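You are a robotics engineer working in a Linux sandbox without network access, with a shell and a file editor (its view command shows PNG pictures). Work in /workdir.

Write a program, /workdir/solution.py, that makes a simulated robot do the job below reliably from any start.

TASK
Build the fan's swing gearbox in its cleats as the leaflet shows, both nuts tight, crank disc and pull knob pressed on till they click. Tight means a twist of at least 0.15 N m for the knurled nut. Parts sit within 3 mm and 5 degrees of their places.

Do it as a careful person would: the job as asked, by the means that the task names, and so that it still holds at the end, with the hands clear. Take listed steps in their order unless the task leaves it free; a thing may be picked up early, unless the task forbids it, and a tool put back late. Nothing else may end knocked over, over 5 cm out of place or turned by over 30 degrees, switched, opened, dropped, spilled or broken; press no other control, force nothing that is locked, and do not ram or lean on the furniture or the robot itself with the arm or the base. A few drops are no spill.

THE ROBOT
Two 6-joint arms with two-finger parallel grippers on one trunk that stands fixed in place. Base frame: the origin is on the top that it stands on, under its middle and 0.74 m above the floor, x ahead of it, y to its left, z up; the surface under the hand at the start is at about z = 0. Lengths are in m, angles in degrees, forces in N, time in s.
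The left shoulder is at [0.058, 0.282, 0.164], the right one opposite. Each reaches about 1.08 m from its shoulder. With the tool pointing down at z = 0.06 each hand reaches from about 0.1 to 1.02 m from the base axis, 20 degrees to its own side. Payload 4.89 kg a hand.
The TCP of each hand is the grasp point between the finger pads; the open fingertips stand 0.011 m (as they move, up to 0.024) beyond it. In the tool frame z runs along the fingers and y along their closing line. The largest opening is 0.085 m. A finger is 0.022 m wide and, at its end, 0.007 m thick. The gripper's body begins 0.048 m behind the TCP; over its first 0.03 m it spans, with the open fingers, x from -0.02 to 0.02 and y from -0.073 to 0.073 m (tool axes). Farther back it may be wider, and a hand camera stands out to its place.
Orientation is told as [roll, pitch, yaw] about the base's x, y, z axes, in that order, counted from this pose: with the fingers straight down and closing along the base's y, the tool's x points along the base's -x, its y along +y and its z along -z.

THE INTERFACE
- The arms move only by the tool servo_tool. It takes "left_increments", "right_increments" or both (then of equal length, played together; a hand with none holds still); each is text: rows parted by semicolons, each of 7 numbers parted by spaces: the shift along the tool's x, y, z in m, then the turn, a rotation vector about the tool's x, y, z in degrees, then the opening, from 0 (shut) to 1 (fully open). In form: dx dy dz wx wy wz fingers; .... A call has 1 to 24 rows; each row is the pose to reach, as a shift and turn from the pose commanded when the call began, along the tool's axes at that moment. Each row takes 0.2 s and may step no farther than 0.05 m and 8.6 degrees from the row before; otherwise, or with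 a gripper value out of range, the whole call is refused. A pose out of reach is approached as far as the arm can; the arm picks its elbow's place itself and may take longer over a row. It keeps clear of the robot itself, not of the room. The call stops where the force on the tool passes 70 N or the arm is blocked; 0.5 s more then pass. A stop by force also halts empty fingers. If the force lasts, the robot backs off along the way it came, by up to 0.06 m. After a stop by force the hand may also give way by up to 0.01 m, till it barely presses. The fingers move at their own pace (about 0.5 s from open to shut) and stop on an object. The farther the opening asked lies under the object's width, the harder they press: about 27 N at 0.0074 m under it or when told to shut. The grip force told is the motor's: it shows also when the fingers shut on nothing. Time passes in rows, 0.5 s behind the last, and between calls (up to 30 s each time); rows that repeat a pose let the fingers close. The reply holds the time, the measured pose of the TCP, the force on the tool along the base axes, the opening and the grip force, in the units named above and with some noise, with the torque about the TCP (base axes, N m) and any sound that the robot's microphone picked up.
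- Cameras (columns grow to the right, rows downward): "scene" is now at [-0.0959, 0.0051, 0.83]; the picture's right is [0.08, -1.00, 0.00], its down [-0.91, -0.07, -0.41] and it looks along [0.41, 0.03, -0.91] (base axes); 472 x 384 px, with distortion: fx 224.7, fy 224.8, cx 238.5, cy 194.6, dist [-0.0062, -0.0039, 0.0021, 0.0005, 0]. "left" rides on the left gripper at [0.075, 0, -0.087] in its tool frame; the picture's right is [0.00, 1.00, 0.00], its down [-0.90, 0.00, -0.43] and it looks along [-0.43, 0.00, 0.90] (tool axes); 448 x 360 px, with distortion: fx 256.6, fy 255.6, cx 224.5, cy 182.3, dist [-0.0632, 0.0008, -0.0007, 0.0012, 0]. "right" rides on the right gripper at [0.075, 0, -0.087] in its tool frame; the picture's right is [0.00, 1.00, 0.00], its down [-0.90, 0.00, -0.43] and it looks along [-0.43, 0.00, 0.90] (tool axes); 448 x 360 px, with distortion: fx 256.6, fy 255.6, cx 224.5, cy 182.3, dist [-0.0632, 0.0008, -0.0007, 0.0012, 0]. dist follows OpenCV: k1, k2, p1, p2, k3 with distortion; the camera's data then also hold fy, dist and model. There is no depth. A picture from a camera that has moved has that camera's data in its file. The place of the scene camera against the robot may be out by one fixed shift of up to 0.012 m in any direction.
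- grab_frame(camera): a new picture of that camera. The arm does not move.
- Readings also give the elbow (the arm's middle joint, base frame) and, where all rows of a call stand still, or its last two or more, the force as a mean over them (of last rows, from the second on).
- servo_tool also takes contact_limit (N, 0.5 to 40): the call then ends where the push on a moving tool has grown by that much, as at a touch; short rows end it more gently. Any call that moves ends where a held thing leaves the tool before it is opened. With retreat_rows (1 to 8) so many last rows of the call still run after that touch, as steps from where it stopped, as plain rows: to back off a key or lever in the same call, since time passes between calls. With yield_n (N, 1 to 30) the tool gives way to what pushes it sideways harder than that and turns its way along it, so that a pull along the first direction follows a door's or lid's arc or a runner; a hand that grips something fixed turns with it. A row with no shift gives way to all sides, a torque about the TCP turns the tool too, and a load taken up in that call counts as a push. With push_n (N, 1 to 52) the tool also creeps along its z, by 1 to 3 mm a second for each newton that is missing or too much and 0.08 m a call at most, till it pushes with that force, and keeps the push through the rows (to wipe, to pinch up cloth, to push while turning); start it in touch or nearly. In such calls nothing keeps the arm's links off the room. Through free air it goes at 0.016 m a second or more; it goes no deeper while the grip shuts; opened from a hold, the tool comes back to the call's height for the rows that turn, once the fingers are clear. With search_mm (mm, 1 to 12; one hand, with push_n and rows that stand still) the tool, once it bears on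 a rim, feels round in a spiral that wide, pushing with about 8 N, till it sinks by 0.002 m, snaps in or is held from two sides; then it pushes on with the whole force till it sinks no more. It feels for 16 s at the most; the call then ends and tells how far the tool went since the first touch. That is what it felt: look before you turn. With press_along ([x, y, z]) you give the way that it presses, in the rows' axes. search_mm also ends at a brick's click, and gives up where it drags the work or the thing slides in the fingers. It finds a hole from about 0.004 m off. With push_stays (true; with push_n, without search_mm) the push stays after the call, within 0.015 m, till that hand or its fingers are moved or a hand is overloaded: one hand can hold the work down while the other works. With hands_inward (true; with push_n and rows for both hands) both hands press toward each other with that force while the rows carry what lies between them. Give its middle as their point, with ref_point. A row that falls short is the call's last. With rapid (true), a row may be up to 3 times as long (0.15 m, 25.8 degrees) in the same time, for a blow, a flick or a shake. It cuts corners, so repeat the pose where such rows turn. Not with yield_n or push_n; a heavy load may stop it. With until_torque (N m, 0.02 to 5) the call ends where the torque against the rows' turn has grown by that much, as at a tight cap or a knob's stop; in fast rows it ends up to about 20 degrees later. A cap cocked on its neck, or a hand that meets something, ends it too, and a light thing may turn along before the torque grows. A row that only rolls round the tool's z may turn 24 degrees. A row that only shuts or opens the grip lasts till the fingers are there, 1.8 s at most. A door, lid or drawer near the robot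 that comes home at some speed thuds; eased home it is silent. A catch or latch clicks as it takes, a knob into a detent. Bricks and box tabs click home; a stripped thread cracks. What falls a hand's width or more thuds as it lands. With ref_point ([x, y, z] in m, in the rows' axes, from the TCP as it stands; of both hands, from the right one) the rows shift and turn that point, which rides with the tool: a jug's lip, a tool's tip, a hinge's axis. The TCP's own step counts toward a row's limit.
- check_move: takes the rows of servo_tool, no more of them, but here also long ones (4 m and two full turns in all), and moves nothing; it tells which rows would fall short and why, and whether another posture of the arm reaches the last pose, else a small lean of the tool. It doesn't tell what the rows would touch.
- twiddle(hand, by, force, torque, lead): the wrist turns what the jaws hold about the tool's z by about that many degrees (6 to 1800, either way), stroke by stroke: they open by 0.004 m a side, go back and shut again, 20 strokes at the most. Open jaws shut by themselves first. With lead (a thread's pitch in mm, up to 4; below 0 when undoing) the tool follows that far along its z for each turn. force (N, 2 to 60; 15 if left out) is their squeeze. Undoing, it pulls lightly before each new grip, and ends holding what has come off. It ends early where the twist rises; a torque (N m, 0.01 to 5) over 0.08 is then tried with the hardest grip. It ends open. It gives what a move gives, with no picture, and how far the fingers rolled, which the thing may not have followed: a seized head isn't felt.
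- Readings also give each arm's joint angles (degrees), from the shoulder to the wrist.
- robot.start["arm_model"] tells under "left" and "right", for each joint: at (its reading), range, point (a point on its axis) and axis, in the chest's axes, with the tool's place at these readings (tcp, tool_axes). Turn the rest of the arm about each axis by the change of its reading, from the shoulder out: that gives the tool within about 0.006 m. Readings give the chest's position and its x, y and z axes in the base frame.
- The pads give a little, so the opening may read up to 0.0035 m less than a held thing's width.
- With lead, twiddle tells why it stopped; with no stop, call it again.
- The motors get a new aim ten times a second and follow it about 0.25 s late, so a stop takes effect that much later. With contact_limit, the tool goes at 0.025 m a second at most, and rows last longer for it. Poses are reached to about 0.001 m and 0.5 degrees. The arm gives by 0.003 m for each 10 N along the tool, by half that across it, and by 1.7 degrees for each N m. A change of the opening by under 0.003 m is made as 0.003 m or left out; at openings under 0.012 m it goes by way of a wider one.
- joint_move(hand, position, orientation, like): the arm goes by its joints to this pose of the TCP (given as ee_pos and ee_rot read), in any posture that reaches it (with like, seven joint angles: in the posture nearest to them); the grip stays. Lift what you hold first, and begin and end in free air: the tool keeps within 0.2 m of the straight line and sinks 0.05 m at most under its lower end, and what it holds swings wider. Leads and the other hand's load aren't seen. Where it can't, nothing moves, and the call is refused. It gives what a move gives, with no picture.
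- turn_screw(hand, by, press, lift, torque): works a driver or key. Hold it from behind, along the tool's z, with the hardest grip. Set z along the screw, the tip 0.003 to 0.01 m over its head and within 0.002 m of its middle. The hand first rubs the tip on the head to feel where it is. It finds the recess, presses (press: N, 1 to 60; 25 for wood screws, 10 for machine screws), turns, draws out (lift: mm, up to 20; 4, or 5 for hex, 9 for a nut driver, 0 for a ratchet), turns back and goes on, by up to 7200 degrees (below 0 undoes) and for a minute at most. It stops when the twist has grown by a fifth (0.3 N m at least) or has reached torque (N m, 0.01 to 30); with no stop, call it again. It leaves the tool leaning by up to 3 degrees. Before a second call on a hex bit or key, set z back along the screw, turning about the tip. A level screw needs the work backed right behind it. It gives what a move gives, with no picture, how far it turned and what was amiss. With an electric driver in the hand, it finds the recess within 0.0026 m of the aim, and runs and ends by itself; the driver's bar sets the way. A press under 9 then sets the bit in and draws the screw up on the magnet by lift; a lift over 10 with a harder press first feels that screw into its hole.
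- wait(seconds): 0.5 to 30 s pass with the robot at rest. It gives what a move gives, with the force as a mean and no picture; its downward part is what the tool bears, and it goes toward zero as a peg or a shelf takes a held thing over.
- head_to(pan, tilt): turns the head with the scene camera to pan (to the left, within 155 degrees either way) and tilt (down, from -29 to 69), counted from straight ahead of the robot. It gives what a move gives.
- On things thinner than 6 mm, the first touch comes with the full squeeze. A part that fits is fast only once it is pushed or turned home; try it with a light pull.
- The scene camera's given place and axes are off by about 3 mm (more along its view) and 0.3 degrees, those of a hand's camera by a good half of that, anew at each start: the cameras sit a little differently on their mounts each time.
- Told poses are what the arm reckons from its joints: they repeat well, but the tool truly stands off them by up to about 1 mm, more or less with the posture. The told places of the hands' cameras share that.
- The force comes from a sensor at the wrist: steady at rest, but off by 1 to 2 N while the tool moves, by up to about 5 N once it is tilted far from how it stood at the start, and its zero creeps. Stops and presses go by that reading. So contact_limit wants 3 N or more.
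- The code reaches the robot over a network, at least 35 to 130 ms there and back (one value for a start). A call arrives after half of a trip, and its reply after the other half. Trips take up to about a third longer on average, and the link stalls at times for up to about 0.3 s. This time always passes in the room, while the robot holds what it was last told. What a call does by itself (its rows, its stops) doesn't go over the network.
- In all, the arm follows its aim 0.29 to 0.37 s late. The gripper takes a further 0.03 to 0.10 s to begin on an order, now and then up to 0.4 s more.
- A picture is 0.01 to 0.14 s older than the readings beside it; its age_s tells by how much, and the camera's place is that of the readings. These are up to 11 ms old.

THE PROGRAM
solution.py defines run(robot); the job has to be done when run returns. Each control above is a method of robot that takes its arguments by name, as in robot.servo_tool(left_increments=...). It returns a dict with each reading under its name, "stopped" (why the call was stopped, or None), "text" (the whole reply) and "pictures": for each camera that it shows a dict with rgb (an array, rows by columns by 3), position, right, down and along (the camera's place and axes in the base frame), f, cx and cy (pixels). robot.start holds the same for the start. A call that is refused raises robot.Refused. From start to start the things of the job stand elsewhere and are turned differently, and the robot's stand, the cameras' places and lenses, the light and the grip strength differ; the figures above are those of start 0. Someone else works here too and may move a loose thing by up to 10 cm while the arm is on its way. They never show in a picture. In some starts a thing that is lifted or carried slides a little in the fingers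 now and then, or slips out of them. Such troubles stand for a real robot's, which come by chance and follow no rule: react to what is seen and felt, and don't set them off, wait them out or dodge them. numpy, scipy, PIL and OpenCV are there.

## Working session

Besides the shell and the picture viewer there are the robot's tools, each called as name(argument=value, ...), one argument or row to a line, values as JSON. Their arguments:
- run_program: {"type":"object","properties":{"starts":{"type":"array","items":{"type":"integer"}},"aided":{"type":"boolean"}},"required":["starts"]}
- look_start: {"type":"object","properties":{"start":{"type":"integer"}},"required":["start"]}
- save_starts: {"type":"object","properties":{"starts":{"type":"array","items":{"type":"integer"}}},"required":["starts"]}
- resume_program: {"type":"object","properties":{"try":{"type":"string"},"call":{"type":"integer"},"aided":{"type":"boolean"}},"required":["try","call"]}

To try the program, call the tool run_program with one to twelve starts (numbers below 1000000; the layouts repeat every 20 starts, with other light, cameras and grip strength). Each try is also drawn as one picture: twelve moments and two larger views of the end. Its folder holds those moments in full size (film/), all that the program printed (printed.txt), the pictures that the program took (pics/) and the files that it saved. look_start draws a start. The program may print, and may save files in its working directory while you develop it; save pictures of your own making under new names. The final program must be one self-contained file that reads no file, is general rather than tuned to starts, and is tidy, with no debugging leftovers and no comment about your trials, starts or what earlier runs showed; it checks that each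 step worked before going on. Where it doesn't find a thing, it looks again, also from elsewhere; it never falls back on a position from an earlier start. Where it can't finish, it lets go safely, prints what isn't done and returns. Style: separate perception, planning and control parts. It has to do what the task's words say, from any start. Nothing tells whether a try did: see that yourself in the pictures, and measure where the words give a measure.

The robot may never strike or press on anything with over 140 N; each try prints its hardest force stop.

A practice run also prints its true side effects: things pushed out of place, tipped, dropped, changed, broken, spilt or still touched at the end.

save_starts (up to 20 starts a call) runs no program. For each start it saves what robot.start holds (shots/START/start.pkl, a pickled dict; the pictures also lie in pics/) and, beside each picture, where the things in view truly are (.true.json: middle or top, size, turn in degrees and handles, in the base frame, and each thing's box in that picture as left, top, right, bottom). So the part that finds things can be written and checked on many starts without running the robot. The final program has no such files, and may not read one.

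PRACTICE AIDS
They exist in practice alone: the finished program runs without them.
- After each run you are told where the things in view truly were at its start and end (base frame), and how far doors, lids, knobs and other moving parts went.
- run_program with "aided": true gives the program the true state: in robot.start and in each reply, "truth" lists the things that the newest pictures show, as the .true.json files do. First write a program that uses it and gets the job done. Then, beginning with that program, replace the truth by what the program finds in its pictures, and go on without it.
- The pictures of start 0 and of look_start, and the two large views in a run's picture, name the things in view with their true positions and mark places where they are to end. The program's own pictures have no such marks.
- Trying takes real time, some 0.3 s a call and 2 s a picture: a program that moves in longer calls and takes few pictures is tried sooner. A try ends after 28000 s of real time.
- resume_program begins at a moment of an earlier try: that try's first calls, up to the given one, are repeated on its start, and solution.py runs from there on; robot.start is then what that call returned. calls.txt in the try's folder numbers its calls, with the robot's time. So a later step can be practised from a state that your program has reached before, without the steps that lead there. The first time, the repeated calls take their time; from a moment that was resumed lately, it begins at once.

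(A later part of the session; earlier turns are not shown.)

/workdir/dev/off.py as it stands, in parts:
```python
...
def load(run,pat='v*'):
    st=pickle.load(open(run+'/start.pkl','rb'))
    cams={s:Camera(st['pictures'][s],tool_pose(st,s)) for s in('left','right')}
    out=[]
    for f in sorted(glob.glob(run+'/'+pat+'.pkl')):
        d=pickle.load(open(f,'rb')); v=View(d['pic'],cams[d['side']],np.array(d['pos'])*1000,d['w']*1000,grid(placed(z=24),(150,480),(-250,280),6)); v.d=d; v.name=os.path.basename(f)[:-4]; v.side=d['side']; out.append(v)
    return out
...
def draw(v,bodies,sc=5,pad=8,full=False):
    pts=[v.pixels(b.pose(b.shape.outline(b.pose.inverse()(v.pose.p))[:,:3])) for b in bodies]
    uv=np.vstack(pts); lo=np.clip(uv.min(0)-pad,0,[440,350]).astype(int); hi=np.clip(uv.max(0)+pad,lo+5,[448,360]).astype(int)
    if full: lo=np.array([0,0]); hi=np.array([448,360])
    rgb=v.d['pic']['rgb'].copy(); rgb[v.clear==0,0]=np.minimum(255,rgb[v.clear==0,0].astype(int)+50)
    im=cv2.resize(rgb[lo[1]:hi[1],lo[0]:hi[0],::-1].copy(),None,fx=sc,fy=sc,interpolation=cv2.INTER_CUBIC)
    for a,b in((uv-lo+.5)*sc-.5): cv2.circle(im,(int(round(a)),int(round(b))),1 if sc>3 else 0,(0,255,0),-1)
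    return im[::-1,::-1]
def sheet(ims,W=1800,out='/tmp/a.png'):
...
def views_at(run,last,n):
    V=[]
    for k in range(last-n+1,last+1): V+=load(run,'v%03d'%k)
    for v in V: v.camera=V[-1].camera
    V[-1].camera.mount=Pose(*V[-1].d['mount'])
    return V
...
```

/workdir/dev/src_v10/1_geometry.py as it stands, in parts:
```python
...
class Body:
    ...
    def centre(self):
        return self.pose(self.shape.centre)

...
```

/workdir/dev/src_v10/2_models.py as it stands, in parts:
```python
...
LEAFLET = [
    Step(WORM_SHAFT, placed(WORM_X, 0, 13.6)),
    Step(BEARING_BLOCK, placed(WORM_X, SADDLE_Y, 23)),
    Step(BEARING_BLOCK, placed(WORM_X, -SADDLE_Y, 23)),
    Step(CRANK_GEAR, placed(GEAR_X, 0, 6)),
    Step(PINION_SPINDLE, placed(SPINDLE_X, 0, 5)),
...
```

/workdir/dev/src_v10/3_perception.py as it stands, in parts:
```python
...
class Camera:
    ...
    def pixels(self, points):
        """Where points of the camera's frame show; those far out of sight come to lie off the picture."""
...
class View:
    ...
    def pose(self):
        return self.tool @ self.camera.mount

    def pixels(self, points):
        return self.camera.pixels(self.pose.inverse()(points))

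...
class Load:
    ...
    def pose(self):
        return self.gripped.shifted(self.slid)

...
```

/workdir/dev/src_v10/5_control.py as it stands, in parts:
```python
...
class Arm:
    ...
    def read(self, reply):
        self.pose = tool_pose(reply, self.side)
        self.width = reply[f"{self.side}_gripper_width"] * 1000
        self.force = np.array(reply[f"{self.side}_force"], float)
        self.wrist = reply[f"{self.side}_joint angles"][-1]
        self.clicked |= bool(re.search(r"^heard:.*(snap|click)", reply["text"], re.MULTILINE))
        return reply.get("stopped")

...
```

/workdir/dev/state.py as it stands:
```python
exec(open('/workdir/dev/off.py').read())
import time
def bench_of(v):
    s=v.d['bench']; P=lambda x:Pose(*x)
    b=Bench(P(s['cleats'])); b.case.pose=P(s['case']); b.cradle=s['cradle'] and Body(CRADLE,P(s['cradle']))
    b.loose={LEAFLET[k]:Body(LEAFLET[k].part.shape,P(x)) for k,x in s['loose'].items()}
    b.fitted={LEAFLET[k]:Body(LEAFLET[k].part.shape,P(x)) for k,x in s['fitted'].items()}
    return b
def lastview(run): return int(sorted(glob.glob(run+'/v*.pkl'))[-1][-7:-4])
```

run_program(
  starts=[107,111,112,113,114,115,116,117,118,119,127,147],
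)

```text
start 107: the program ran to its end; ended at 1325 s after 1067 calls; force stops 0; side effects: none; picture: runs/042_start107/film.png
truly, at the start (base frame, m): worm shaft middle [0.227, 0.085, 0.039], turned -90.0 degrees; bearing block middle [0.207, 0.15, 0.03], turned -90.0 degrees; bearing block middle [0.262, 0.15, 0.03], turned -90.0 degrees; large crank gear middle [0.322, 0.09, 0.047], turned -90.0 degrees; pinion spindle middle [0.327, 0.16, 0.05], turned -90.0 degrees; worm wheel middle [0.217, 0.22, 0.032], turned -90.0 degrees; clutch ring middle [0.287, 0.22, 0.028], turned -90.0 degrees; gearbox cover middle [0.317, -0.185, 0.039], turned -90.0 degrees; knurled nut middle [0.207, -0.285, 0.031], turned -90.0 degrees; knurled nut middle [0.267, -0.285, 0.031], turned -90.0 degrees; crank disc middle [0.217, -0.16, 0.035], turned -90.0 degrees; pull knob middle [0.217, -0.22, 0.04], turned -90.0 degrees; leaflet middle [0.597, -0.035, 0.133], turned -90.0 degrees; blue job board middle [0.327, -0.035, 0.02], turned -90.0 degrees; gear case middle [0.242, -0.035, 0.05], turned -90.0 degrees
truly, at the end (base frame, m): worm shaft middle [0.243, -0.004, 0.044], turned -90.0 degrees; bearing block middle [0.224, -0.004, 0.053], turned -90.0 degrees; bearing block middle [0.261, -0.004, 0.053], turned -90.0 degrees; large crank gear middle [0.243, -0.054, 0.053], turned -91.0 degrees; pinion spindle middle [0.242, -0.026, 0.055], turned -90.0 degrees; worm wheel middle [0.243, -0.026, 0.047], turned -90.0 degrees; clutch ring middle [0.243, -0.026, 0.058], turned -91.0 degrees; gearbox cover middle [0.242, -0.035, 0.051], turned -90.0 degrees; knurled nut middle [0.242, 0.02, 0.072], turned -122.0 degrees; knurled nut middle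 [0.242, -0.09, 0.072], turned -121.0 degrees; crank disc middle [0.243, -0.054, 0.077], turned -90.0 degrees; pull knob middle [0.242, -0.026, 0.086], turned -90.0 degrees; blue work shorts middle [0.49, -0.547, 0.004], its own corners (two of the hem, then the upper outer ends) [[0.254, -0.363, 0.002], [0.253, -0.374, 0.008], [0.731, -0.492, 0.007], [0.731, -0.488, -0.002]], the middle of its top edge [0.73, -0.687, 0.0], 53% lying open; leaflet middle [0.597, -0.035, 0.133], turned -90.0 degrees; blue job board middle [0.327, -0.035, 0.02], turned -90.0 degrees; gear case middle [0.242, -0.035, 0.05], turned -90.0 degrees
The gearbox is built.
 real 1388 cpu 101

start 111: the program ran to its end; ended at 1191 s after 971 calls; force stops 0; side effects: none; picture: runs/042_start111/film.png
truly, at the start (base frame, m): worm shaft middle [0.227, 0.085, 0.039], turned -90.0 degrees; bearing block middle [0.207, 0.15, 0.03], turned -90.0 degrees; bearing block middle [0.262, 0.15, 0.03], turned -90.0 degrees; large crank gear middle [0.322, 0.09, 0.047], turned -90.0 degrees; pinion spindle middle [0.327, 0.16, 0.05], turned -90.0 degrees; worm wheel middle [0.217, 0.22, 0.032], turned -90.0 degrees; clutch ring middle [0.287, 0.22, 0.028], turned -90.0 degrees; gearbox cover middle [0.317, -0.185, 0.039], turned -90.0 degrees; knurled nut middle [0.207, -0.285, 0.031], turned -90.0 degrees; knurled nut middle [0.267, -0.285, 0.031], turned -90.0 degrees; crank disc middle [0.217, -0.16, 0.035], turned -90.0 degrees; pull knob middle [0.217, -0.22, 0.04], turned -90.0 degrees; leaflet middle [0.597, -0.035, 0.133], turned -90.0 degrees; blue job board middle [0.327, -0.035, 0.02], turned -90.0 degrees
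truly, at the end (base frame, m): worm shaft middle [0.242, -0.003, 0.044], turned -90.0 degrees; bearing block middle [0.223, -0.003, 0.053], turned -90.0 degrees; bearing block middle [0.261, -0.003, 0.053], turned -90.0 degrees; large crank gear middle [0.242, -0.053, 0.053], turned -89.0 degrees; pinion spindle middle [0.242, -0.024, 0.055], turned -89.0 degrees; worm wheel middle [0.242, -0.025, 0.047], turned -89.0 degrees; clutch ring middle [0.242, -0.025, 0.058], turned -89.0 degrees; gearbox cover middle [0.242, -0.034, 0.051], turned -89.0 degrees; knurled nut middle [0.242, 0.02, 0.072], turned -124.0 degrees; knurled nut middle [0.243, -0.09, 0.072], turned -119.0 degrees; crank disc middle [0.242, -0.053, 0.077], turned -89.0 degrees; pull knob middle [0.242, -0.024, 0.086], turned -90.0 degrees; blue work shorts middle [0.49, -0.547, 0.004], its own corners (two of the hem, then the upper outer ends) [[0.254, -0.363, 0.002], [0.253, -0.374, 0.008], [0.731, -0.492, 0.007], [0.731, -0.488, -0.002]], the middle of its top edge [0.73, -0.687, 0.0], 53% lying open; leaflet middle [0.597, -0.035, 0.133], turned -90.0 degrees; blue job board middle [0.327, -0.035, 0.02], turned -90.0 degrees; gear case middle [0.242, -0.035, 0.05], turned -90.0 degrees
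The gearbox is built.
 real 1260 cpu 60

start 112: the program ran to its end; ended at 1696 s after 1260 calls; force stops 0; side effects: none; picture: runs/042_start112/film.png
truly, at the start (base frame, m): worm shaft middle [0.227, 0.085, 0.039], turned -90.0 degrees; bearing block middle [0.207, 0.15, 0.03], turned -90.0 degrees; bearing block middle [0.262, 0.15, 0.03], turned -90.0 degrees; large crank gear middle [0.322, 0.09, 0.047], turned -90.0 degrees; pinion spindle middle [0.327, 0.16, 0.05], turned -90.0 degrees; worm wheel middle [0.217, 0.22, 0.032], turned -90.0 degrees; clutch ring middle [0.287, 0.22, 0.028], turned -90.0 degrees; gearbox cover middle [0.317, -0.185, 0.039], turned -90.0 degrees; knurled nut middle [0.207, -0.285, 0.031], turned -90.0 degrees; knurled nut middle [0.267, -0.285, 0.031], turned -90.0 degrees; crank disc middle [0.217, -0.16, 0.035], turned -90.0 degrees; pull knob middle [0.217, -0.22, 0.04], turned -90.0 degrees; leaflet middle [0.597, -0.035, 0.133], turned -90.0 degrees; blue job board middle [0.327, -0.035, 0.02], turned -90.0 degrees; gear case middle [0.242, -0.035, 0.05], turned -90.0 degrees
truly, at the end (base frame, m): worm shaft middle [0.243, -0.003, 0.044], turned -91.0 degrees; bearing block middle [0.223, -0.003, 0.053], turned -90.0 degrees; bearing block middle [0.261, -0.003, 0.053], turned -90.0 degrees; large crank gear middle [0.242, -0.053, 0.053], turned -91.0 degrees; pinion spindle middle [0.242, -0.025, 0.055], turned -91.0 degrees; worm wheel middle [0.242, -0.024, 0.047], turned -147.0 degrees; clutch ring middle [0.242, -0.024, 0.058], turned -91.0 degrees; gearbox cover middle [0.242, -0.034, 0.051], turned -91.0 degrees; knurled nut middle [0.242, 0.02, 0.072], turned -120.0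 degrees; knurled nut middle [0.242, -0.09, 0.072], turned -119.0 degrees; crank disc middle [0.242, -0.053, 0.077], turned -90.0 degrees; pull knob middle [0.242, -0.025, 0.086], turned -90.0 degrees; blue work shorts middle [0.49, -0.547, 0.004], its own corners (two of the hem, then the upper outer ends) [[0.254, -0.363, 0.002], [0.253, -0.374, 0.008], [0.731, -0.492, 0.007], [0.731, -0.488, -0.002]], the middle of its top edge [0.73, -0.687, 0.0], 53% lying open; leaflet middle [0.597, -0.035, 0.133], turned -90.0 degrees; blue job board middle [0.327, -0.035, 0.02], turned -90.0 degrees; gear case middle [0.242, -0.035, 0.05], turned -90.0 degrees
The gearbox is built.
 real 1769 cpu 208

start 113: the program ran to its end; ended at 1260 s after 1033 calls; force stops 0; side effects: none; picture: runs/042_start113/film.png
truly, at the start (base frame, m): worm shaft middle [0.227, 0.085, 0.039], turned -90.0 degrees; bearing block middle [0.207, 0.15, 0.03], turned -90.0 degrees; bearing block middle [0.262, 0.15, 0.03], turned -90.0 degrees; large crank gear middle [0.322, 0.09, 0.047], turned -90.0 degrees; pinion spindle middle [0.327, 0.16, 0.05], turned -90.0 degrees; worm wheel middle [0.217, 0.22, 0.032], turned -90.0 degrees; clutch ring middle [0.287, 0.22, 0.028], turned -90.0 degrees; gearbox cover middle [0.317, -0.185, 0.039], turned -90.0 degrees; knurled nut middle [0.207, -0.285, 0.031], turned -90.0 degrees; knurled nut middle [0.267, -0.285, 0.031], turned -90.0 degrees; crank disc middle [0.217, -0.16, 0.035], turned -90.0 degrees; pull knob middle [0.217, -0.22, 0.04], turned -90.0 degrees; leaflet middle [0.597, -0.035, 0.133], turned -90.0 degrees; blue work shorts middle [0.49, -0.546, 0.004], its own corners (two of the hem, then the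 upper outer ends) [[0.254, -0.363, 0.002], [0.253, -0.374, 0.008], [0.731, -0.492, 0.007], [0.731, -0.488, -0.002]], the middle of its top edge [0.731, -0.687, 0.0], 53% lying open; blue job board middle [0.327, -0.035, 0.02], turned -90.0 degrees
truly, at the end (base frame, m): worm shaft middle [0.242, -0.003, 0.044], turned -89.0 degrees; bearing block middle [0.223, -0.003, 0.053], turned -89.0 degrees; bearing block middle [0.261, -0.003, 0.053], turned -90.0 degrees; large crank gear middle [0.242, -0.052, 0.053], turned -89.0 degrees; pinion spindle middle [0.242, -0.024, 0.055], turned -89.0 degrees; worm wheel middle [0.242, -0.025, 0.047], turned -89.0 degrees; clutch ring middle [0.242, -0.025, 0.058], turned -89.0 degrees; gearbox cover middle [0.242, -0.034, 0.051], turned -89.0 degrees; knurled nut middle [0.242, 0.02, 0.072], turned -124.0 degrees; knurled nut middle [0.243, -0.09, 0.072], turned -123.0 degrees; crank disc middle [0.242, -0.052, 0.077], turned -89.0 degrees; pull knob middle [0.242, -0.024, 0.086], turned -90.0 degrees; blue work shorts middle [0.49, -0.546, 0.004], its own corners (two of the hem, then the upper outer ends) [[0.254, -0.363, 0.002], [0.253, -0.374, 0.008], [0.731, -0.492, 0.007], [0.731, -0.488, -0.002]], the middle of its top edge [0.731, -0.687, 0.0], 53% lying open; leaflet middle [0.597, -0.035, 0.133], turned -90.0 degrees; blue job board middle [0.327, -0.035, 0.02], turned -90.0 degrees; gear case middle [0.242, -0.035, 0.05], turned -89.0 degrees
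The gearbox is built.
 real 1313 cpu 66

start 114: the program ran to its end; ended at 1257 s after 975 calls; force stops 0; side effects: none; picture: runs/042_start114/film.png
truly, at the start (base frame, m): worm shaft middle [0.227, 0.085, 0.039], turned -90.0 degrees; bearing block middle [0.207, 0.15, 0.03], turned -90.0 degrees; bearing block middle [0.262, 0.15, 0.03], turned -90.0 degrees; large crank gear middle [0.322, 0.09, 0.047], turned -90.0 degrees; pinion spindle middle [0.327, 0.16, 0.05], turned -90.0 degrees; worm wheel middle [0.217, 0.22, 0.032], turned -90.0 degrees; clutch ring middle [0.287, 0.22, 0.028], turned -90.0 degrees; gearbox cover middle [0.317, -0.185, 0.039], turned -90.0 degrees; knurled nut middle [0.207, -0.285, 0.031], turned -90.0 degrees; knurled nut middle [0.267, -0.285, 0.031], turned -90.0 degrees; crank disc middle [0.217, -0.16, 0.035], turned -90.0 degrees; pull knob middle [0.217, -0.22, 0.04], turned -90.0 degrees; leaflet middle [0.597, -0.035, 0.133], turned -90.0 degrees; blue job board middle [0.327, -0.035, 0.02], turned -90.0 degrees
truly, at the end (base frame, m): worm shaft middle [0.242, -0.003, 0.044], turned -90.0 degrees; bearing block middle [0.224, -0.003, 0.053], turned -90.0 degrees; bearing block middle [0.261, -0.003, 0.053], turned -90.0 degrees; large crank gear middle [0.243, -0.053, 0.053], turned -90.0 degrees; pinion spindle middle [0.242, -0.024, 0.055], turned -91.0 degrees; worm wheel middle [0.242, -0.024, 0.047], turned -78.0 degrees; clutch ring middle [0.242, -0.025, 0.058], turned -74.0 degrees; gearbox cover middle [0.243, -0.034, 0.051], turned -90.0 degrees; knurled nut middle [0.243, 0.02, 0.072], turned -119.0 degrees; knurled nut middle [0.242, -0.09, 0.072], turned -119.0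 degrees; crank disc middle [0.243, -0.053, 0.077], turned -89.0 degrees; pull knob middle [0.242, -0.024, 0.086], turned -90.0 degrees; blue work shorts middle [0.49, -0.547, 0.004], its own corners (two of the hem, then the upper outer ends) [[0.254, -0.363, 0.002], [0.253, -0.374, 0.008], [0.731, -0.492, 0.007], [0.731, -0.488, -0.002]], the middle of its top edge [0.73, -0.687, 0.0], 53% lying open; leaflet middle [0.597, -0.035, 0.133], turned -90.0 degrees; blue job board middle [0.327, -0.035, 0.02], turned -90.0 degrees; gear case middle [0.242, -0.035, 0.05], turned -90.0 degrees
The gearbox is built.
 real 1357 cpu 61

start 115: the program ran to its end; ended at 1329 s after 991 calls; force stops 0; side effects: none; picture: runs/042_start115/film.png
truly, at the start (base frame, m): worm shaft middle [0.227, 0.085, 0.039], turned -90.0 degrees; bearing block middle [0.207, 0.15, 0.03], turned -90.0 degrees; bearing block middle [0.262, 0.15, 0.03], turned -90.0 degrees; large crank gear middle [0.322, 0.09, 0.047], turned -90.0 degrees; pinion spindle middle [0.327, 0.16, 0.05], turned -90.0 degrees; worm wheel middle [0.217, 0.22, 0.032], turned -90.0 degrees; clutch ring middle [0.287, 0.22, 0.028], turned -90.0 degrees; gearbox cover middle [0.317, -0.185, 0.039], turned -90.0 degrees; knurled nut middle [0.207, -0.285, 0.031], turned -90.0 degrees; knurled nut middle [0.267, -0.285, 0.031], turned -90.0 degrees; crank disc middle [0.217, -0.16, 0.035], turned -90.0 degrees; pull knob middle [0.217, -0.22, 0.04], turned -90.0 degrees; leaflet middle [0.597, -0.035, 0.133], turned -90.0 degrees; blue job board middle [0.327, -0.035, 0.02], turned -90.0 degrees
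truly, at the end (base frame, m): worm shaft middle [0.243, -0.004, 0.044], turned -91.0 degrees; bearing block middle [0.223, -0.004, 0.053], turned -90.0 degrees; bearing block middle [0.261, -0.004, 0.053], turned -90.0 degrees; large crank gear middle [0.242, -0.053, 0.053], turned -91.0 degrees; pinion spindle middle [0.242, -0.025, 0.055], turned -90.0 degrees; worm wheel middle [0.242, -0.026, 0.047], turned -90.0 degrees; clutch ring middle [0.242, -0.026, 0.058], turned -90.0 degrees; gearbox cover middle [0.242, -0.036, 0.051], turned -90.0 degrees; knurled nut middle [0.243, 0.02, 0.072], turned -130.0 degrees; knurled nut middle [0.242, -0.09, 0.072], turned -117.0 degrees; crank disc middle [0.242, -0.053, 0.077], turned -90.0 degrees; pull knob middle [0.242, -0.025, 0.086], turned -90.0 degrees; blue work shorts middle [0.49, -0.547, 0.004], its own corners (two of the hem, then the upper outer ends) [[0.254, -0.363, 0.002], [0.253, -0.374, 0.008], [0.731, -0.492, 0.007], [0.731, -0.488, -0.002]], the middle of its top edge [0.73, -0.687, 0.0], 53% lying open; leaflet middle [0.597, -0.035, 0.133], turned -90.0 degrees; blue job board middle [0.327, -0.035, 0.02], turned -90.0 degrees; gear case middle [0.242, -0.035, 0.05], turned -90.0 degrees
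The gearbox is built.
 real 1419 cpu 59

start 116: the program ran to its end; ended at 1233 s after 997 calls; force stops 0; side effects: none; picture: runs/042_start116/film.png
truly, at the start (base frame, m): worm shaft middle [0.227, 0.085, 0.039], turned -90.0 degrees; bearing block middle [0.207, 0.15, 0.03], turned -90.0 degrees; bearing block middle [0.262, 0.15, 0.03], turned -90.0 degrees; large crank gear middle [0.322, 0.09, 0.047], turned -90.0 degrees; pinion spindle middle [0.327, 0.16, 0.05], turned -90.0 degrees; worm wheel middle [0.217, 0.22, 0.032], turned -90.0 degrees; clutch ring middle [0.287, 0.22, 0.028], turned -90.0 degrees; gearbox cover middle [0.317, -0.185, 0.039], turned -90.0 degrees; knurled nut middle [0.207, -0.285, 0.031], turned -90.0 degrees; knurled nut middle [0.267, -0.285, 0.031], turned -90.0 degrees; crank disc middle [0.217, -0.16, 0.035], turned -90.0 degrees; pull knob middle [0.217, -0.22, 0.04], turned -90.0 degrees; leaflet middle [0.597, -0.035, 0.133], turned -90.0 degrees; blue job board middle [0.327, -0.035, 0.02], turned -90.0 degrees; gear case middle [0.242, -0.035, 0.05], turned -90.0 degrees
truly, at the end (base frame, m): worm shaft middle [0.243, -0.003, 0.044], turned -90.0 degrees; bearing block middle [0.224, -0.003, 0.053], turned -90.0 degrees; bearing block middle [0.262, -0.003, 0.053], turned -90.0 degrees; large crank gear middle [0.242, -0.052, 0.053], turned -90.0 degrees; pinion spindle middle [0.242, -0.024, 0.055], turned -91.0 degrees; worm wheel middle [0.242, -0.024, 0.047], turned -91.0 degrees; clutch ring middle [0.242, -0.024, 0.058], turned -91.0 degrees; gearbox cover middle [0.242, -0.035, 0.051], turned -91.0 degrees; knurled nut middle [0.243, 0.02, 0.072], turned -116.0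 degrees; knurled nut middle [0.242, -0.09, 0.072], turned -119.0 degrees; crank disc middle [0.242, -0.052, 0.077], turned -90.0 degrees; pull knob middle [0.242, -0.024, 0.086], turned -90.0 degrees; blue work shorts middle [0.49, -0.546, 0.004], its own corners (two of the hem, then the upper outer ends) [[0.254, -0.363, 0.002], [0.253, -0.374, 0.008], [0.731, -0.492, 0.007], [0.731, -0.488, -0.002]], the middle of its top edge [0.731, -0.687, 0.0], 53% lying open; leaflet middle [0.597, -0.035, 0.133], turned -90.0 degrees; blue job board middle [0.327, -0.035, 0.02], turned -90.0 degrees; gear case middle [0.242, -0.035, 0.05], turned -90.0 degrees
The gearbox is built.
 real 1309 cpu 61

start 117: the program ran to its end; ended at 1215 s after 1011 calls; force stops 0; side effects: none; picture: runs/042_start117/film.png
truly, at the start (base frame, m): worm shaft middle [0.227, 0.085, 0.039], turned -90.0 degrees; bearing block middle [0.207, 0.15, 0.03], turned -90.0 degrees; bearing block middle [0.262, 0.15, 0.03], turned -90.0 degrees; large crank gear middle [0.322, 0.09, 0.047], turned -90.0 degrees; pinion spindle middle [0.327, 0.16, 0.05], turned -90.0 degrees; worm wheel middle [0.217, 0.22, 0.032], turned -90.0 degrees; clutch ring middle [0.287, 0.22, 0.028], turned -90.0 degrees; gearbox cover middle [0.317, -0.185, 0.039], turned -90.0 degrees; knurled nut middle [0.207, -0.285, 0.031], turned -90.0 degrees; knurled nut middle [0.267, -0.285, 0.031], turned -90.0 degrees; crank disc middle [0.217, -0.16, 0.035], turned -90.0 degrees; pull knob middle [0.217, -0.22, 0.04], turned -90.0 degrees; leaflet middle [0.597, -0.035, 0.133], turned -90.0 degrees; blue work shorts middle [0.49, -0.547, 0.004], its own corners (two of the hem, then the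 upper outer ends) [[0.254, -0.363, 0.002], [0.253, -0.374, 0.008], [0.731, -0.492, 0.007], [0.731, -0.488, -0.002]], the middle of its top edge [0.73, -0.687, 0.0], 53% lying open; blue job board middle [0.327, -0.035, 0.02], turned -90.0 degrees
truly, at the end (base frame, m): worm shaft middle [0.241, -0.004, 0.044], turned -90.0 degrees; bearing block middle [0.222, -0.004, 0.053], turned -90.0 degrees; bearing block middle [0.26, -0.004, 0.053], turned -90.0 degrees; large crank gear middle [0.242, -0.053, 0.053], turned -91.0 degrees; pinion spindle middle [0.241, -0.025, 0.055], turned -90.0 degrees; worm wheel middle [0.241, -0.025, 0.047], turned -90.0 degrees; clutch ring middle [0.241, -0.025, 0.058], turned -90.0 degrees; gearbox cover middle [0.241, -0.035, 0.051], turned -90.0 degrees; knurled nut middle [0.242, 0.02, 0.072], turned -125.0 degrees; knurled nut middle [0.242, -0.09, 0.072], turned -123.0 degrees; crank disc middle [0.242, -0.053, 0.077], turned -89.0 degrees; pull knob middle [0.241, -0.025, 0.086], turned -90.0 degrees; blue work shorts middle [0.49, -0.547, 0.004], its own corners (two of the hem, then the upper outer ends) [[0.254, -0.363, 0.002], [0.253, -0.374, 0.008], [0.731, -0.492, 0.007], [0.731, -0.488, -0.002]], the middle of its top edge [0.73, -0.687, 0.0], 53% lying open; leaflet middle [0.597, -0.035, 0.133], turned -90.0 degrees; blue job board middle [0.327, -0.035, 0.02], turned -90.0 degrees; gear case middle [0.242, -0.035, 0.05], turned -90.0 degrees
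The gearbox is built.
 real 1288 cpu 63

start 118: the program ran to its end; ended at 1301 s after 1016 calls; force stops 0; side effects: none; picture: runs/042_start118/film.png
truly, at the start (base frame, m): worm shaft middle [0.227, 0.085, 0.039], turned -90.0 degrees; bearing block middle [0.207, 0.15, 0.03], turned -90.0 degrees; bearing block middle [0.262, 0.15, 0.03], turned -90.0 degrees; large crank gear middle [0.322, 0.09, 0.047], turned -90.0 degrees; pinion spindle middle [0.327, 0.16, 0.05], turned -90.0 degrees; worm wheel middle [0.217, 0.22, 0.032], turned -90.0 degrees; clutch ring middle [0.287, 0.22, 0.028], turned -90.0 degrees; gearbox cover middle [0.317, -0.185, 0.039], turned -90.0 degrees; knurled nut middle [0.207, -0.285, 0.031], turned -90.0 degrees; knurled nut middle [0.267, -0.285, 0.031], turned -90.0 degrees; crank disc middle [0.217, -0.16, 0.035], turned -90.0 degrees; pull knob middle [0.217, -0.22, 0.04], turned -90.0 degrees; leaflet middle [0.597, -0.035, 0.133], turned -90.0 degrees; blue work shorts middle [0.49, -0.547, 0.004], its own corners (two of the hem, then the upper outer ends) [[0.254, -0.363, 0.002], [0.253, -0.374, 0.008], [0.731, -0.492, 0.007], [0.731, -0.488, -0.002]], the middle of its top edge [0.73, -0.687, 0.0], 53% lying open; blue job board middle [0.327, -0.035, 0.02], turned -90.0 degrees
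truly, at the end (base frame, m): worm shaft middle [0.241, -0.003, 0.044], turned -90.0 degrees; bearing block middle [0.223, -0.003, 0.053], turned -90.0 degrees; bearing block middle [0.261, -0.003, 0.053], turned -90.0 degrees; large crank gear middle [0.242, -0.053, 0.053], turned -91.0 degrees; pinion spindle middle [0.242, -0.024, 0.055], turned -90.0 degrees; worm wheel middle [0.242, -0.025, 0.047], turned -90.0 degrees; clutch ring middle [0.242, -0.025, 0.058], turned -95.0 degrees; gearbox cover middle [0.242, -0.034, 0.051], turned -90.0 degrees; knurled nut middle [0.242, 0.02, 0.072], turned -115.0 degrees; knurled nut middle [0.242, -0.09, 0.072], turned -118.0 degrees; crank disc middle [0.242, -0.053, 0.077], turned -90.0 degrees; pull knob middle [0.242, -0.024, 0.086], turned -90.0 degrees; blue work shorts middle [0.49, -0.547, 0.004], its own corners (two of the hem, then the upper outer ends) [[0.254, -0.363, 0.002], [0.253, -0.374, 0.008], [0.731, -0.492, 0.007], [0.731, -0.488, -0.002]], the middle of its top edge [0.73, -0.687, 0.0], 53% lying open; leaflet middle [0.597, -0.035, 0.133], turned -90.0 degrees; blue job board middle [0.327, -0.035, 0.02], turned -90.0 degrees; gear case middle [0.242, -0.035, 0.05], turned -90.0 degrees
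The gearbox is built.
 real 1382 cpu 62

start 119: the program ran to its end; ended at 1167 s after 973 calls; force stops 0; side effects: none; picture: runs/042_start119/film.png
truly, at the start (base frame, m): worm shaft middle [0.227, 0.085, 0.039], turned -90.0 degrees; bearing block middle [0.207, 0.15, 0.03], turned -90.0 degrees; bearing block middle [0.262, 0.15, 0.03], turned -90.0 degrees; large crank gear middle [0.322, 0.09, 0.047], turned -90.0 degrees; pinion spindle middle [0.327, 0.16, 0.05], turned -90.0 degrees; worm wheel middle [0.217, 0.22, 0.032], turned -90.0 degrees; clutch ring middle [0.287, 0.22, 0.028], turned -90.0 degrees; gearbox cover middle [0.317, -0.185, 0.039], turned -90.0 degrees; knurled nut middle [0.207, -0.285, 0.031], turned -90.0 degrees; knurled nut middle [0.267, -0.285, 0.031], turned -90.0 degrees; crank disc middle [0.217, -0.16, 0.035], turned -90.0 degrees; pull knob middle [0.217, -0.22, 0.04], turned -90.0 degrees; leaflet middle [0.597, -0.035, 0.133], turned -90.0 degrees; blue job board middle [0.327, -0.035, 0.02], turned -90.0 degrees; gear case middle [0.242, -0.035, 0.05], turned -90.0 degrees
truly, at the end (base frame, m): worm shaft middle [0.242, -0.003, 0.044], turned -90.0 degrees; bearing block middle [0.223, -0.003, 0.053], turned -91.0 degrees; bearing block middle [0.261, -0.003, 0.053], turned -90.0 degrees; large crank gear middle [0.242, -0.053, 0.053], turned -92.0 degrees; pinion spindle middle [0.242, -0.025, 0.055], turned -91.0 degrees; worm wheel middle [0.242, -0.024, 0.047], turned -92.0 degrees; clutch ring middle [0.242, -0.024, 0.058], turned -92.0 degrees; gearbox cover middle [0.242, -0.034, 0.051], turned -91.0 degrees; knurled nut middle [0.242, 0.02, 0.072], turned -121.0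 degrees; knurled nut middle [0.242, -0.09, 0.072], turned -121.0 degrees; crank disc middle [0.242, -0.053, 0.077], turned -90.0 degrees; pull knob middle [0.242, -0.025, 0.086], turned -90.0 degrees; blue work shorts middle [0.49, -0.547, 0.004], its own corners (two of the hem, then the upper outer ends) [[0.254, -0.363, 0.002], [0.253, -0.374, 0.008], [0.731, -0.492, 0.007], [0.731, -0.488, -0.002]], the middle of its top edge [0.73, -0.687, 0.0], 53% lying open; leaflet middle [0.597, -0.035, 0.133], turned -90.0 degrees; blue job board middle [0.327, -0.035, 0.02], turned -90.0 degrees; gear case middle [0.242, -0.035, 0.05], turned -90.0 degrees
The gearbox is built.
 real 1269 cpu 60

start 127: the program ran to its end; ended at 1372 s after 1093 calls; force stops 0; side effects: none; picture: runs/042_start127/film.png
truly, at the start (base frame, m): worm shaft middle [0.227, 0.085, 0.039], turned -90.0 degrees; bearing block middle [0.207, 0.15, 0.03], turned -90.0 degrees; bearing block middle [0.262, 0.15, 0.03], turned -90.0 degrees; large crank gear middle [0.322, 0.09, 0.047], turned -90.0 degrees; pinion spindle middle [0.327, 0.16, 0.05], turned -90.0 degrees; worm wheel middle [0.217, 0.22, 0.032], turned -90.0 degrees; clutch ring middle [0.287, 0.22, 0.028], turned -90.0 degrees; gearbox cover middle [0.317, -0.185, 0.039], turned -90.0 degrees; knurled nut middle [0.207, -0.285, 0.031], turned -90.0 degrees; knurled nut middle [0.267, -0.285, 0.031], turned -90.0 degrees; crank disc middle [0.217, -0.16, 0.035], turned -90.0 degrees; pull knob middle [0.217, -0.22, 0.04], turned -90.0 degrees; leaflet middle [0.597, -0.035, 0.133], turned -90.0 degrees; blue job board middle [0.327, -0.035, 0.02], turned -90.0 degrees
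truly, at the end (base frame, m): worm shaft middle [0.242, -0.004, 0.044], turned -90.0 degrees; bearing block middle [0.224, -0.004, 0.053], turned -90.0 degrees; bearing block middle [0.261, -0.004, 0.053], turned -90.0 degrees; large crank gear middle [0.243, -0.053, 0.053], turned -104.0 degrees; pinion spindle middle [0.242, -0.025, 0.055], turned -91.0 degrees; worm wheel middle [0.243, -0.025, 0.047], turned -91.0 degrees; clutch ring middle [0.243, -0.025, 0.058], turned -91.0 degrees; gearbox cover middle [0.242, -0.035, 0.051], turned -90.0 degrees; knurled nut middle [0.242, 0.02, 0.072], turned -122.0 degrees; knurled nut middle [0.242, -0.09, 0.072], turned -119.0 degrees; crank disc middle [0.243, -0.053, 0.077], turned -90.0 degrees; pull knob middle [0.242, -0.025, 0.086], turned -90.0 degrees; blue work shorts middle [0.49, -0.547, 0.004], its own corners (two of the hem, then the upper outer ends) [[0.254, -0.363, 0.002], [0.253, -0.374, 0.008], [0.731, -0.492, 0.007], [0.731, -0.488, -0.002]], the middle of its top edge [0.73, -0.687, 0.0], 53% lying open; leaflet middle [0.597, -0.035, 0.133], turned -90.0 degrees; blue job board middle [0.327, -0.035, 0.02], turned -90.0 degrees; gear case middle [0.242, -0.035, 0.05], turned -90.0 degrees
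The gearbox is built.
 real 1455 cpu 100

start 147: the program ran to its end; ended at 1346 s after 1064 calls; force stops 0; side effects: none; picture: runs/042_start147/film.png
truly, at the start (base frame, m): worm shaft middle [0.227, 0.085, 0.039], turned -90.0 degrees; bearing block middle [0.207, 0.15, 0.03], turned -90.0 degrees; bearing block middle [0.262, 0.15, 0.03], turned -90.0 degrees; large crank gear middle [0.322, 0.09, 0.047], turned -90.0 degrees; pinion spindle middle [0.327, 0.16, 0.05], turned -90.0 degrees; worm wheel middle [0.217, 0.22, 0.032], turned -90.0 degrees; clutch ring middle [0.287, 0.22, 0.028], turned -90.0 degrees; gearbox cover middle [0.317, -0.185, 0.039], turned -90.0 degrees; knurled nut middle [0.207, -0.285, 0.031], turned -90.0 degrees; knurled nut middle [0.267, -0.285, 0.031], turned -90.0 degrees; crank disc middle [0.217, -0.16, 0.035], turned -90.0 degrees; pull knob middle [0.217, -0.22, 0.04], turned -90.0 degrees; leaflet middle [0.597, -0.035, 0.133], turned -90.0 degrees; blue job board middle [0.327, -0.035, 0.02], turned -90.0 degrees; gear case middle [0.242, -0.035, 0.05], turned -90.0 degrees
truly, at the end (base frame, m): worm shaft middle [0.242, -0.003, 0.044], turned -90.0 degrees; bearing block middle [0.224, -0.003, 0.053], turned -90.0 degrees; bearing block middle [0.262, -0.003, 0.053], turned -90.0 degrees; large crank gear middle [0.242, -0.052, 0.053], turned -90.0 degrees; pinion spindle middle [0.242, -0.024, 0.055], turned -90.0 degrees; worm wheel middle [0.242, -0.024, 0.047], turned -90.0 degrees; clutch ring middle [0.242, -0.025, 0.058], turned -90.0 degrees; gearbox cover middle [0.242, -0.034, 0.051], turned -90.0 degrees; knurled nut middle [0.243, 0.02, 0.072], turned -121.0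 degrees; knurled nut middle [0.242, -0.09, 0.072], turned -119.0 degrees; crank disc middle [0.242, -0.052, 0.077], turned -90.0 degrees; pull knob middle [0.242, -0.024, 0.086], turned -90.0 degrees; blue work shorts middle [0.49, -0.547, 0.004], its own corners (two of the hem, then the upper outer ends) [[0.254, -0.363, 0.002], [0.253, -0.374, 0.008], [0.731, -0.492, 0.007], [0.731, -0.488, -0.002]], the middle of its top edge [0.73, -0.687, 0.0], 53% lying open; leaflet middle [0.597, -0.035, 0.133], turned -90.0 degrees; blue job board middle [0.327, -0.035, 0.02], turned -90.0 degrees; gear case middle [0.242, -0.035, 0.05], turned -90.0 degrees
The gearbox is built.
 real 1419 cpu 116
```

```bash
cd /workdir; for s in 107 112 114 127 147; do echo "== $s"; python dev/odd.py runs/042_start$s | cut -c1-190 | head -60; done
```

```text
== 107
== runs/042_start107
 248 v044    >> servo_tool 195 ['stopped in row 2 (left hand): the held thing left the tool; the commanded pose is now the measured one']
 248 v044 take False bearing block yaw -0 -> -0 lean 0 -> 0 hold [ 0.   0.  26.8] grip 22.7/7 sp 12 cost 3.5 w 13.7 call 195
 252 v044 put_aside None call 198
 262 v047 misfit bearing block None case [ 0.3 -0. ] -0.0
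 273 v051 misfit bearing block None case [ 0.2 -0. ] -0.0
 284 v055   perched bearing block [243.3  40.1  43.5] tilt 78 yaw 37 e0.43 m1.41 merit 1.68 0 True
 284 v055 discover {'block2': [206, 153]} gone []
 310 v058   perched bearing block [206.1 153.1  29.6] tilt 3 yaw 91 e0.89 m2.18 merit 2.57 1 False
 584 v108 confirm cover 3 None
 602 v113 discover {'cover7': [407, -149]} gone []
 964 v141 rearrange None call 892
== 112
== runs/042_start112
 411 v075    >> servo_tool 320 ['stopped in row 6 (left hand): the held thing left the tool; the commanded pose is now the measured one']
 411 v075 lower False call 320
 415 v075 put_aside None call 323
 425 v078 misfit worm wheel None case [0.2 0.2] -0.0
 437 v082 misfit worm wheel None case [ 0.2 -0. ] -0.1
 449 v086   perched worm wheel [ 257.6 -317.7   43.4] tilt 154 yaw -166 e0.00 m1.00 merit 0.00 0 False
 449 v086 discover {'wheel5': [233, 198, 180]} gone []
 472 v089   perched worm wheel [231.1 199.2  30.9] tilt 165 yaw -152 e0.76 m1.97 merit 2.37 1 False
 523 v091 rearrange None call 396
 532 v094   perched worm wheel [326.2  42.2  37.4] tilt 121 yaw 45 e0.61 m1.71 merit 2.03 1 False
 589 v096 rearrange None call 451
 600 v099   perched worm wheel [328.5   2.3  30.6] tilt 4 yaw 97 e0.71 m1.88 merit 2.28 1 False
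 638 v101   load d [-0.1 -0.   0. ] [-0.  0.  0.] e0.44 est [328.5   2.5  38.9] yaw -80.8 tilt 179.8
 655 v101 rearrange None call 496
 666 v104   perched worm wheel [325.4  42.   36.6] tilt 108 yaw -35 e0.60 m1.65 merit 1.99 1 False
 724 v106 rearrange None call 533
1206 v154 rearrange None call 1031
1491 v172    >> servo_tool 1128 ['stopped in row 2 (right hand): the held thing left the tool; the commanded pose is now the measured one']
1491 v172 take False crank disc yaw 60 -> 59 lean 0 -> 0 hold [ 0.   0.  30.4] grip 29.4/11 sp 12 cost 1.0 w 20.9 call 1128
1495 v172 put_aside None call 1131
1504 v175 misfit crank disc None case [-0.6 -0.3] -0.7
1516 v179 misfit crank disc None case [-0.6 -0.2] -0.8
1528 v183   perched crank disc [223.  -89.3  38.5] tilt 119 yaw 179 e0.36 m1.35 merit 1.64 0 True
1528 v183 discover {'disc10': [216, -160]} gone []
1564 v186   perched crank disc [224.  -91.4  41.8] tilt 72 yaw 66 e0.43 m1.43 merit 1.73 0 True
== 114
== runs/042_start114
 880 v117 rearrange None call 799
1158 v135   load d [-0.2  0.  -0. ] [-0.2  0.  -0. ] e0.38 est [ 217.6 -160.1   23.7] yaw -90.1 tilt 0.1
== 127
== runs/042_start127
 244 v043 still_there False call 187
 244 v043 take False bearing block yaw 0 -> 0 lean 0 -> 0 hold [ 0.   0.  26.8] grip 22.7/7 sp 12 cost 3.5 w 35.2 call 187
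 244 v043 put_aside None call 187
 254 v046 confirm bearing block 3 None
 254 v046 discover {'block2': [302, 173]} gone []
 334 v062    >> servo_tool 269 ['stopped in row 12 (left hand): the held thing left the tool; the commanded pose is now the measured one']
 334 v062 lower False call 269
 338 v062 put_aside None call 272
 348 v065 misfit large crank gear None case [ 0.  -0.5] 0.2
 360 v069 misfit large crank gear None case [ 0.  -0.2] 0.2
 377 v073   perched large crank gear [326.1 -21.3  46. ] tilt 0 yaw -21 e0.78 m2.21 merit 2.63 1 False
 377 v073 discover {'gear3': [326, -21]} gone []
 410 v076   perched large crank gear [326.  -20.8  45.1] tilt 0 yaw -8 e0.74 m2.18 merit 2.59 1 False
 988 v141 rearrange None call 921
== 147
== runs/042_start147
 181 v032 confirm bearing block 3 None
 181 v032 discover {'block1': [280, 98]} gone []
 383 v072 misfit pinion spindle [-0.1 -0.6  1.3] 0.6deg e0.72 c0.78 case [-0.2 -0. ] -0.2
 857 v120 rearrange None call 826
 884 v125    >> servo_tool 850 ['stopped in row 1 (right hand): the held thing left the tool; the commanded pose is now the measured one']
 884 v125 take False knurled nut yaw 0 -> -0 lean 0 -> 0 hold [ 0.   0.  27.8] grip 22.7/8 sp 12 cost 0.8 w 14.1 call 850
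 888 v125 put_aside None call 853
 897 v128 misfit knurled nut None case [-0.5  0.2] -0.3
 909 v132 misfit knurled nut None case [-0.5  0.2] -0.4
 920 v136   perched knurled nut [277.3 -63.1  47.4] tilt 70 yaw -1 e0.36 m1.23 merit 1.47 0 True
 920 v136 discover {'nut9': [325, -114]} gone []
 958 v139   perched knurled nut [ 324.9 -113.8   30.3] tilt 2 yaw -2 e0.84 m2.18 merit 2.57 1 False
1316 v166   descend True foot [-10.7   1.   53.9] F [0.2 0.3 0. ]
1324 v167   descend False foot [-10.4   0.1  47.6] F [0.6 0.2 2.8]
```

```bash
cd /workdir && sed -n '/^ 449/,/^ 800/p' runs/042_start112/log.txt | cut -c1-200 | head -60; cat dev/off.py | head -40
```

```text
 449 v086   perched worm wheel [ 257.6 -317.7   43.4] tilt 154 yaw -166 e0.00 m1.00 merit 0.00 0 False 
 449 v086 discover {'wheel5': [233, 198, 180]} gone []
 472 v089   perched worm wheel [231.1 199.2  30.9] tilt 165 yaw -152 e0.76 m1.97 merit 2.37 1 False 
 472 v089 confirm worm wheel 3 [232.5 198.8  38.8] yaw 0.0 tilt 180.0 e0.59 c0.81 b0.96
 505 v091   load d [ 0.3 -0.   0. ] [-0. -0. -0.] e0.52 est [232.4 198.9  39. ] yaw 146.2 tilt 180.0 
 508 v091 take True worm wheel yaw -60 -> -60 lean 60 -> 30 hold [ 1.1  0.  16.7] grip 29/6 sp 12 cost 8.5 w 28.9 call 389
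 523 v091 rearrange None call 396
 532 v094   perched worm wheel [326.2  42.2  37.4] tilt 121 yaw 45 e0.61 m1.71 merit 2.03 1 False 
 532 v094 confirm worm wheel 3 [328.2  36.3  38.1] yaw 120.3 tilt 90.0 e0.75 c0.61 b0.98
 572 v096   load d [ 0. -0. -0.] [ 0. -0.  0.] e0.45 est [329.2  37.5  38. ] yaw 120.3 tilt 90.0 
 575 v096 take True worm wheel yaw -60 -> -90 lean 40 -> 50 hold [-4.6  0.  25.8] grip 29/6 sp 12 cost 6.7 w 28.9 call 444
 589 v096 rearrange None call 451
 600 v099   perched worm wheel [328.5   2.3  30.6] tilt 4 yaw 97 e0.71 m1.88 merit 2.28 1 False 
 600 v099 confirm worm wheel 3 [328.    2.4  38.8] yaw -15.0 tilt 180.0 e0.70 c0.82 b0.95
 638 v101   load d [-0.1 -0.   0. ] [-0.  0.  0.] e0.44 est [328.5   2.5  38.9] yaw -80.8 tilt 179.8 
 641 v101 take True worm wheel yaw 90 -> 90 lean 30 -> 60 hold [-2.4  0.  15.2] grip 29/6 sp 12 cost 4.7 w 28.9 call 489
 655 v101 rearrange None call 496
 666 v104   perched worm wheel [325.4  42.   36.6] tilt 108 yaw -35 e0.60 m1.65 merit 1.99 1 False 
 666 v104 confirm worm wheel 3 [326.9  37.1  38. ] yaw -164.9 tilt 90.0 e0.78 c0.72 b0.91
 707 v106   load d [ 0.5 -0.   0. ] [-0.1 -0.   0. ] e0.72 est [326.9  36.8  38.5] yaw -165.0 tilt 90.0 
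 710 v106 take True worm wheel yaw 90 -> 90 lean 60 -> 30 hold [ 3.   0.  24.6] grip 29/6 sp 12 cost 9.3 w 28.9 call 526
 724 v106 rearrange None call 533
 734 v109 confirm worm wheel 3 [327.6  44.   23.8] yaw -164.9 tilt 0.0 e0.67 c0.79 b0.85
 748 v111   load d [ 0.4 -0.  -0. ] [ 0.  0. -0.] e0.65 est [327.7  44.3  23.8] yaw -164.9 tilt 0.0 
 751 v111 take True worm wheel yaw -90 -> -90 lean 0 -> 0 hold [ 3.5  0.  34.6] grip 16/13 sp 12 cost 5.3 w 15.6 call 557
 751 v112   slid True 0.00 m0.82 est [327.8  44.4  50.6] yaw -164.9 tilt 0.0 
 755 v113   slid True 0.00 m0.76 est [242.1 -24.4  90.4] yaw -164.9 tilt 0.0 
 764 v113   descend False foot [-10.    0.7  14.7] F [-0.7  1.3  3. ]
 779 v116 misfit worm wheel [0.1 0.5 0. ] 0.5deg e0.63 c0.75 case [ 0.5 -0.1] -0.1 
 779 v116 built worm wheel call 577
 788 v119 confirm clutch ring 3 [286.3 220.   23.7] yaw 0.0 tilt 0.0 e0.85 c0.82 b0.99
 804 v121   load d [ 0. -0. -0.] [-0. -0. -0.] e0.81 est [286.4 220.   23.6] yaw -0.0 tilt 0.1 
 807 v121 take True clutch ring yaw 90 -> 90 lean 0 -> 0 hold [-3.5  0.  25.8] grip 19.8/5.8 sp 12 cost 5.9 w 20.1 call 600
 807 v122   slid True 0.00 m0.82 est [286.  220.2  50.1] yaw -0.0 tilt 0.2 
 813 v123   slid True 0.00 m0.77 est [242.2 -25.1  90.6] yaw -0.0 tilt 0.1 
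 819 v123   descend False foot [-10.    0.3  29.2] F [-0.2  0.8  1.8]
 833 v126 misfit clutch ring [0.1 0.1 0. ] 0.5deg e0.54 c0.69 case [0.3 0. ] -0.1 
 833 v126 built clutch ring call 619
 847 v129 confirm cover 3 [ 316.7 -184.4   24.3] yaw -89.9 tilt 0.0 e0.84 c0.72 b0.66
 865 v131   load d [ 0.2  0.  -0. ] [ 0.2 -0.1 -0. ] e0.85 est [ 316.3 -184.3   24.5] yaw -90.1 tilt 0.4 
 868 v131 take True cover yaw -90 -> -90 lean 0 -> 0 hold [ 0.   0.  33.1] grip 58/18 sp 12 cost 1.5 w 58.1 call 646
 868 v132   slid True 0.00 m0.94 est [ 316.1 -184.4   51.2] yaw -90.1 tilt 0.4 
 872 v133   slid True 0.25 m0.89 est [241.4 -34.1  73.8] yaw -90.1 tilt 0.1 
 879 v133   descend False foot [-0.7  0.1 12.2] F [-0.8 -1.4  5.6]
 893 v136 misfit cover [-0.6  0.   0.4] 0.2deg e0.78 c0.72 case [ 0.4 -0. ] -0.1 
 893 v136 built cover call 665
 902 v139 confirm knurled nut 3 [ 267.  -284.5   24.1] yaw 0.0 tilt 0.0 e0.83 c0.81 b0.99
 916 v141   load d [-0.  0. -0.] [-0.1  0.   0. ] e0.81 est [ 267.1 -284.2   24.2] yaw -0.0 tilt 0.1 
 919 v141 take True knurled nut yaw 0 -> 0 lean 0 -> 0 hold [ 0.   0.  27.8] grip 22.7/8 sp 12 cost 1.3 w 23.2 call 688
 919 v142   slid True 0.00 m0.83 est [ 266.9 -284.    50.5] yaw -0.0 tilt 0.4 
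 924 v143   slid True 0.00 m0.74 est [241.9 -89.2  86.5] yaw -0.1 tilt 0.2 
 928 v143   descend False foot [54.9 -0.1 47. ] F [-1.  -3.9  3.9]
 942 v146 misfit knurled nut [-0.1  0.1  5.1] 0.6deg e0.76 c0.81 case [ 0.2 -0.5] -0.2 
1014 v146    >> twiddle 714 ['fingers rolled: 1010.0']
1082 v146    >> twiddle 718 ['fingers rolled: 1010.0']
1119 v146    >> twiddle 723 ['fingers rolled: 250.0', 'stopped: the twist at the wrist rose to the torque asked for']
1138 v149 misfit knurled nut [0.  0.4 0.2] 0.9deg e0.77 c0.83 case [-0.1 -0.2] -0.9 
1138 v149 built knurled nut call 738
1148 v152 confirm knurled nut 3 [ 207.  -284.3   24.1] yaw 0.0 tilt 0.0 e0.83 c0.83 b0.99
1189 v154   load d [-0. -0. -0.] [-0. -0. -0.] e0.74 est [ 207.1 -284.7   24.2] yaw -0.1 tilt 0.0 
import sys,pickle,glob,cv2,numpy as np
np.set_printoptions(precision=2,suppress=True,linewidth=200)
import os
src=''.join(open(f).read() for f in sorted(glob.glob('/workdir/dev/src/*.py')))
exec(compile(src,'src','exec'))
def load(run,pat='v*'):
    st=pickle.load(open(run+'/start.pkl','rb'))
    cams={s:Camera(st['pictures'][s],tool_pose(st,s)) for s in('left','right')}
    out=[]
    for f in sorted(glob.glob(run+'/'+pat+'.pkl')):
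        d=pickle.load(open(f,'rb')); v=View(d['pic'],cams[d['side']],np.array(d['pos'])*1000,d['w']*1000,grid(placed(z=24),(150,480),(-250,280),6)); v.d=d; v.name=os.path.basename(f)[:-4]; v.side=d['side']; out.append(v)
    return out
SH={'worm shaft':WORM,'bearing block':BLOCK,'large crank gear':GEAR,'pinion spindle':SPINDLE,'worm wheel':WHEEL,'clutch ring':RING,'gearbox cover':COVER,'knurled nut':NUT,'crank disc':DISC,'pull knob':KNOB,'gear case':CASE}
def truths(v):
    return [(t['name'],Body(SH[t['name']],placed(t['centre'][0]*1000,t['centre'][1]*1000,t['foot_top_z'][0]*1000,t['yaw']))) for t in v.d['truth'] if t['name'] in SH]
def draw(v,bodies,sc=5,pad=8,full=False):
    pts=[v.pixels(b.pose(b.shape.outline(b.pose.inverse()(v.pose.p))[:,:3])) for b in bodies]
    uv=np.vstack(pts); lo=np.clip(uv.min(0)-pad,0,[440,350]).astype(int); hi=np.clip(uv.max(0)+pad,lo+5,[448,360]).astype(int)
    if full: lo=np.array([0,0]); hi=np.array([448,360])
    rgb=v.d['pic']['rgb'].copy(); rgb[v.clear==0,0]=np.minimum(255,rgb[v.clear==0,0].astype(int)+50)
    im=cv2.resize(rgb[lo[1]:hi[1],lo[0]:hi[0],::-1].copy(),None,fx=sc,fy=sc,interpolation=cv2.INTER_CUBIC)
    for a,b in((uv-lo+.5)*sc-.5): cv2.circle(im,(int(round(a)),int(round(b))),1 if sc>3 else 0,(0,255,0),-1)
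    return im[::-1,::-1]
def sheet(ims,W=1800,out='/tmp/a.png'):
    rows=[[]];w=0
    for i in ims:
        i=i[:,:W]
        if w+i.shape[1]>W: rows.append([]);w=0
        rows[-1].append(i);w+=i.shape[1]
    o=[]
    for r in rows:
        h=max(i.shape[0] for i in r); x=np.hstack([np.pad(i,((0,h-i.shape[0]),(0,0),(0,0))) for i in r]); o.append(np.pad(x,((0,0),(0,W-x.shape[1]),(0,0))))
    cv2.imwrite(out,np.vstack(o))

import re,copy
PARTS={('gearbox cover' if s.part.name=='cover' else s.part.name):s.part for s in LEAFLET}
def views_at(run,last,n):
    V=[]
    for k in range(last-n+1,last+1): V+=load(run,'v%03d'%k)
    for v in V: v.camera=V[-1].camera
```

```bash
cd /workdir && cat > /tmp/w.py <<'EOF'
exec(open('/workdir/dev/state.py').read())
run='runs/042_start112'
V=views_at(run,94,3)+load(run,'v095')+load(run,'v096')
b=bench_of(V[3])
body=b.loose[LEAFLET[5]]
print(body.pose.R,body.pose.p)
ims=[]
for v in V:
    ims.append(draw(v,[body],6,14))
for v in V:
    uv=v.pixels(body.centre[None])[0].astype(int)
    im=v.d['pic']['rgb'][max(0,uv[1]-40):uv[1]+40,max(0,uv[0]-40):uv[0]+40,::-1].copy()
    ims.append(cv2.resize(im,None,fx=4,fy=4,interpolation=cv2.INTER_CUBIC)[::-1,::-1])
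sheet(ims,2000)
EOF
OMP_NUM_THREADS=1 python /tmp/w.py
```

```text
[[-0.   -0.86 -0.5 ]
 [ 0.   -0.5   0.86]
 [-1.    0.    0.  ]] [328.18  36.3   38.13]
```

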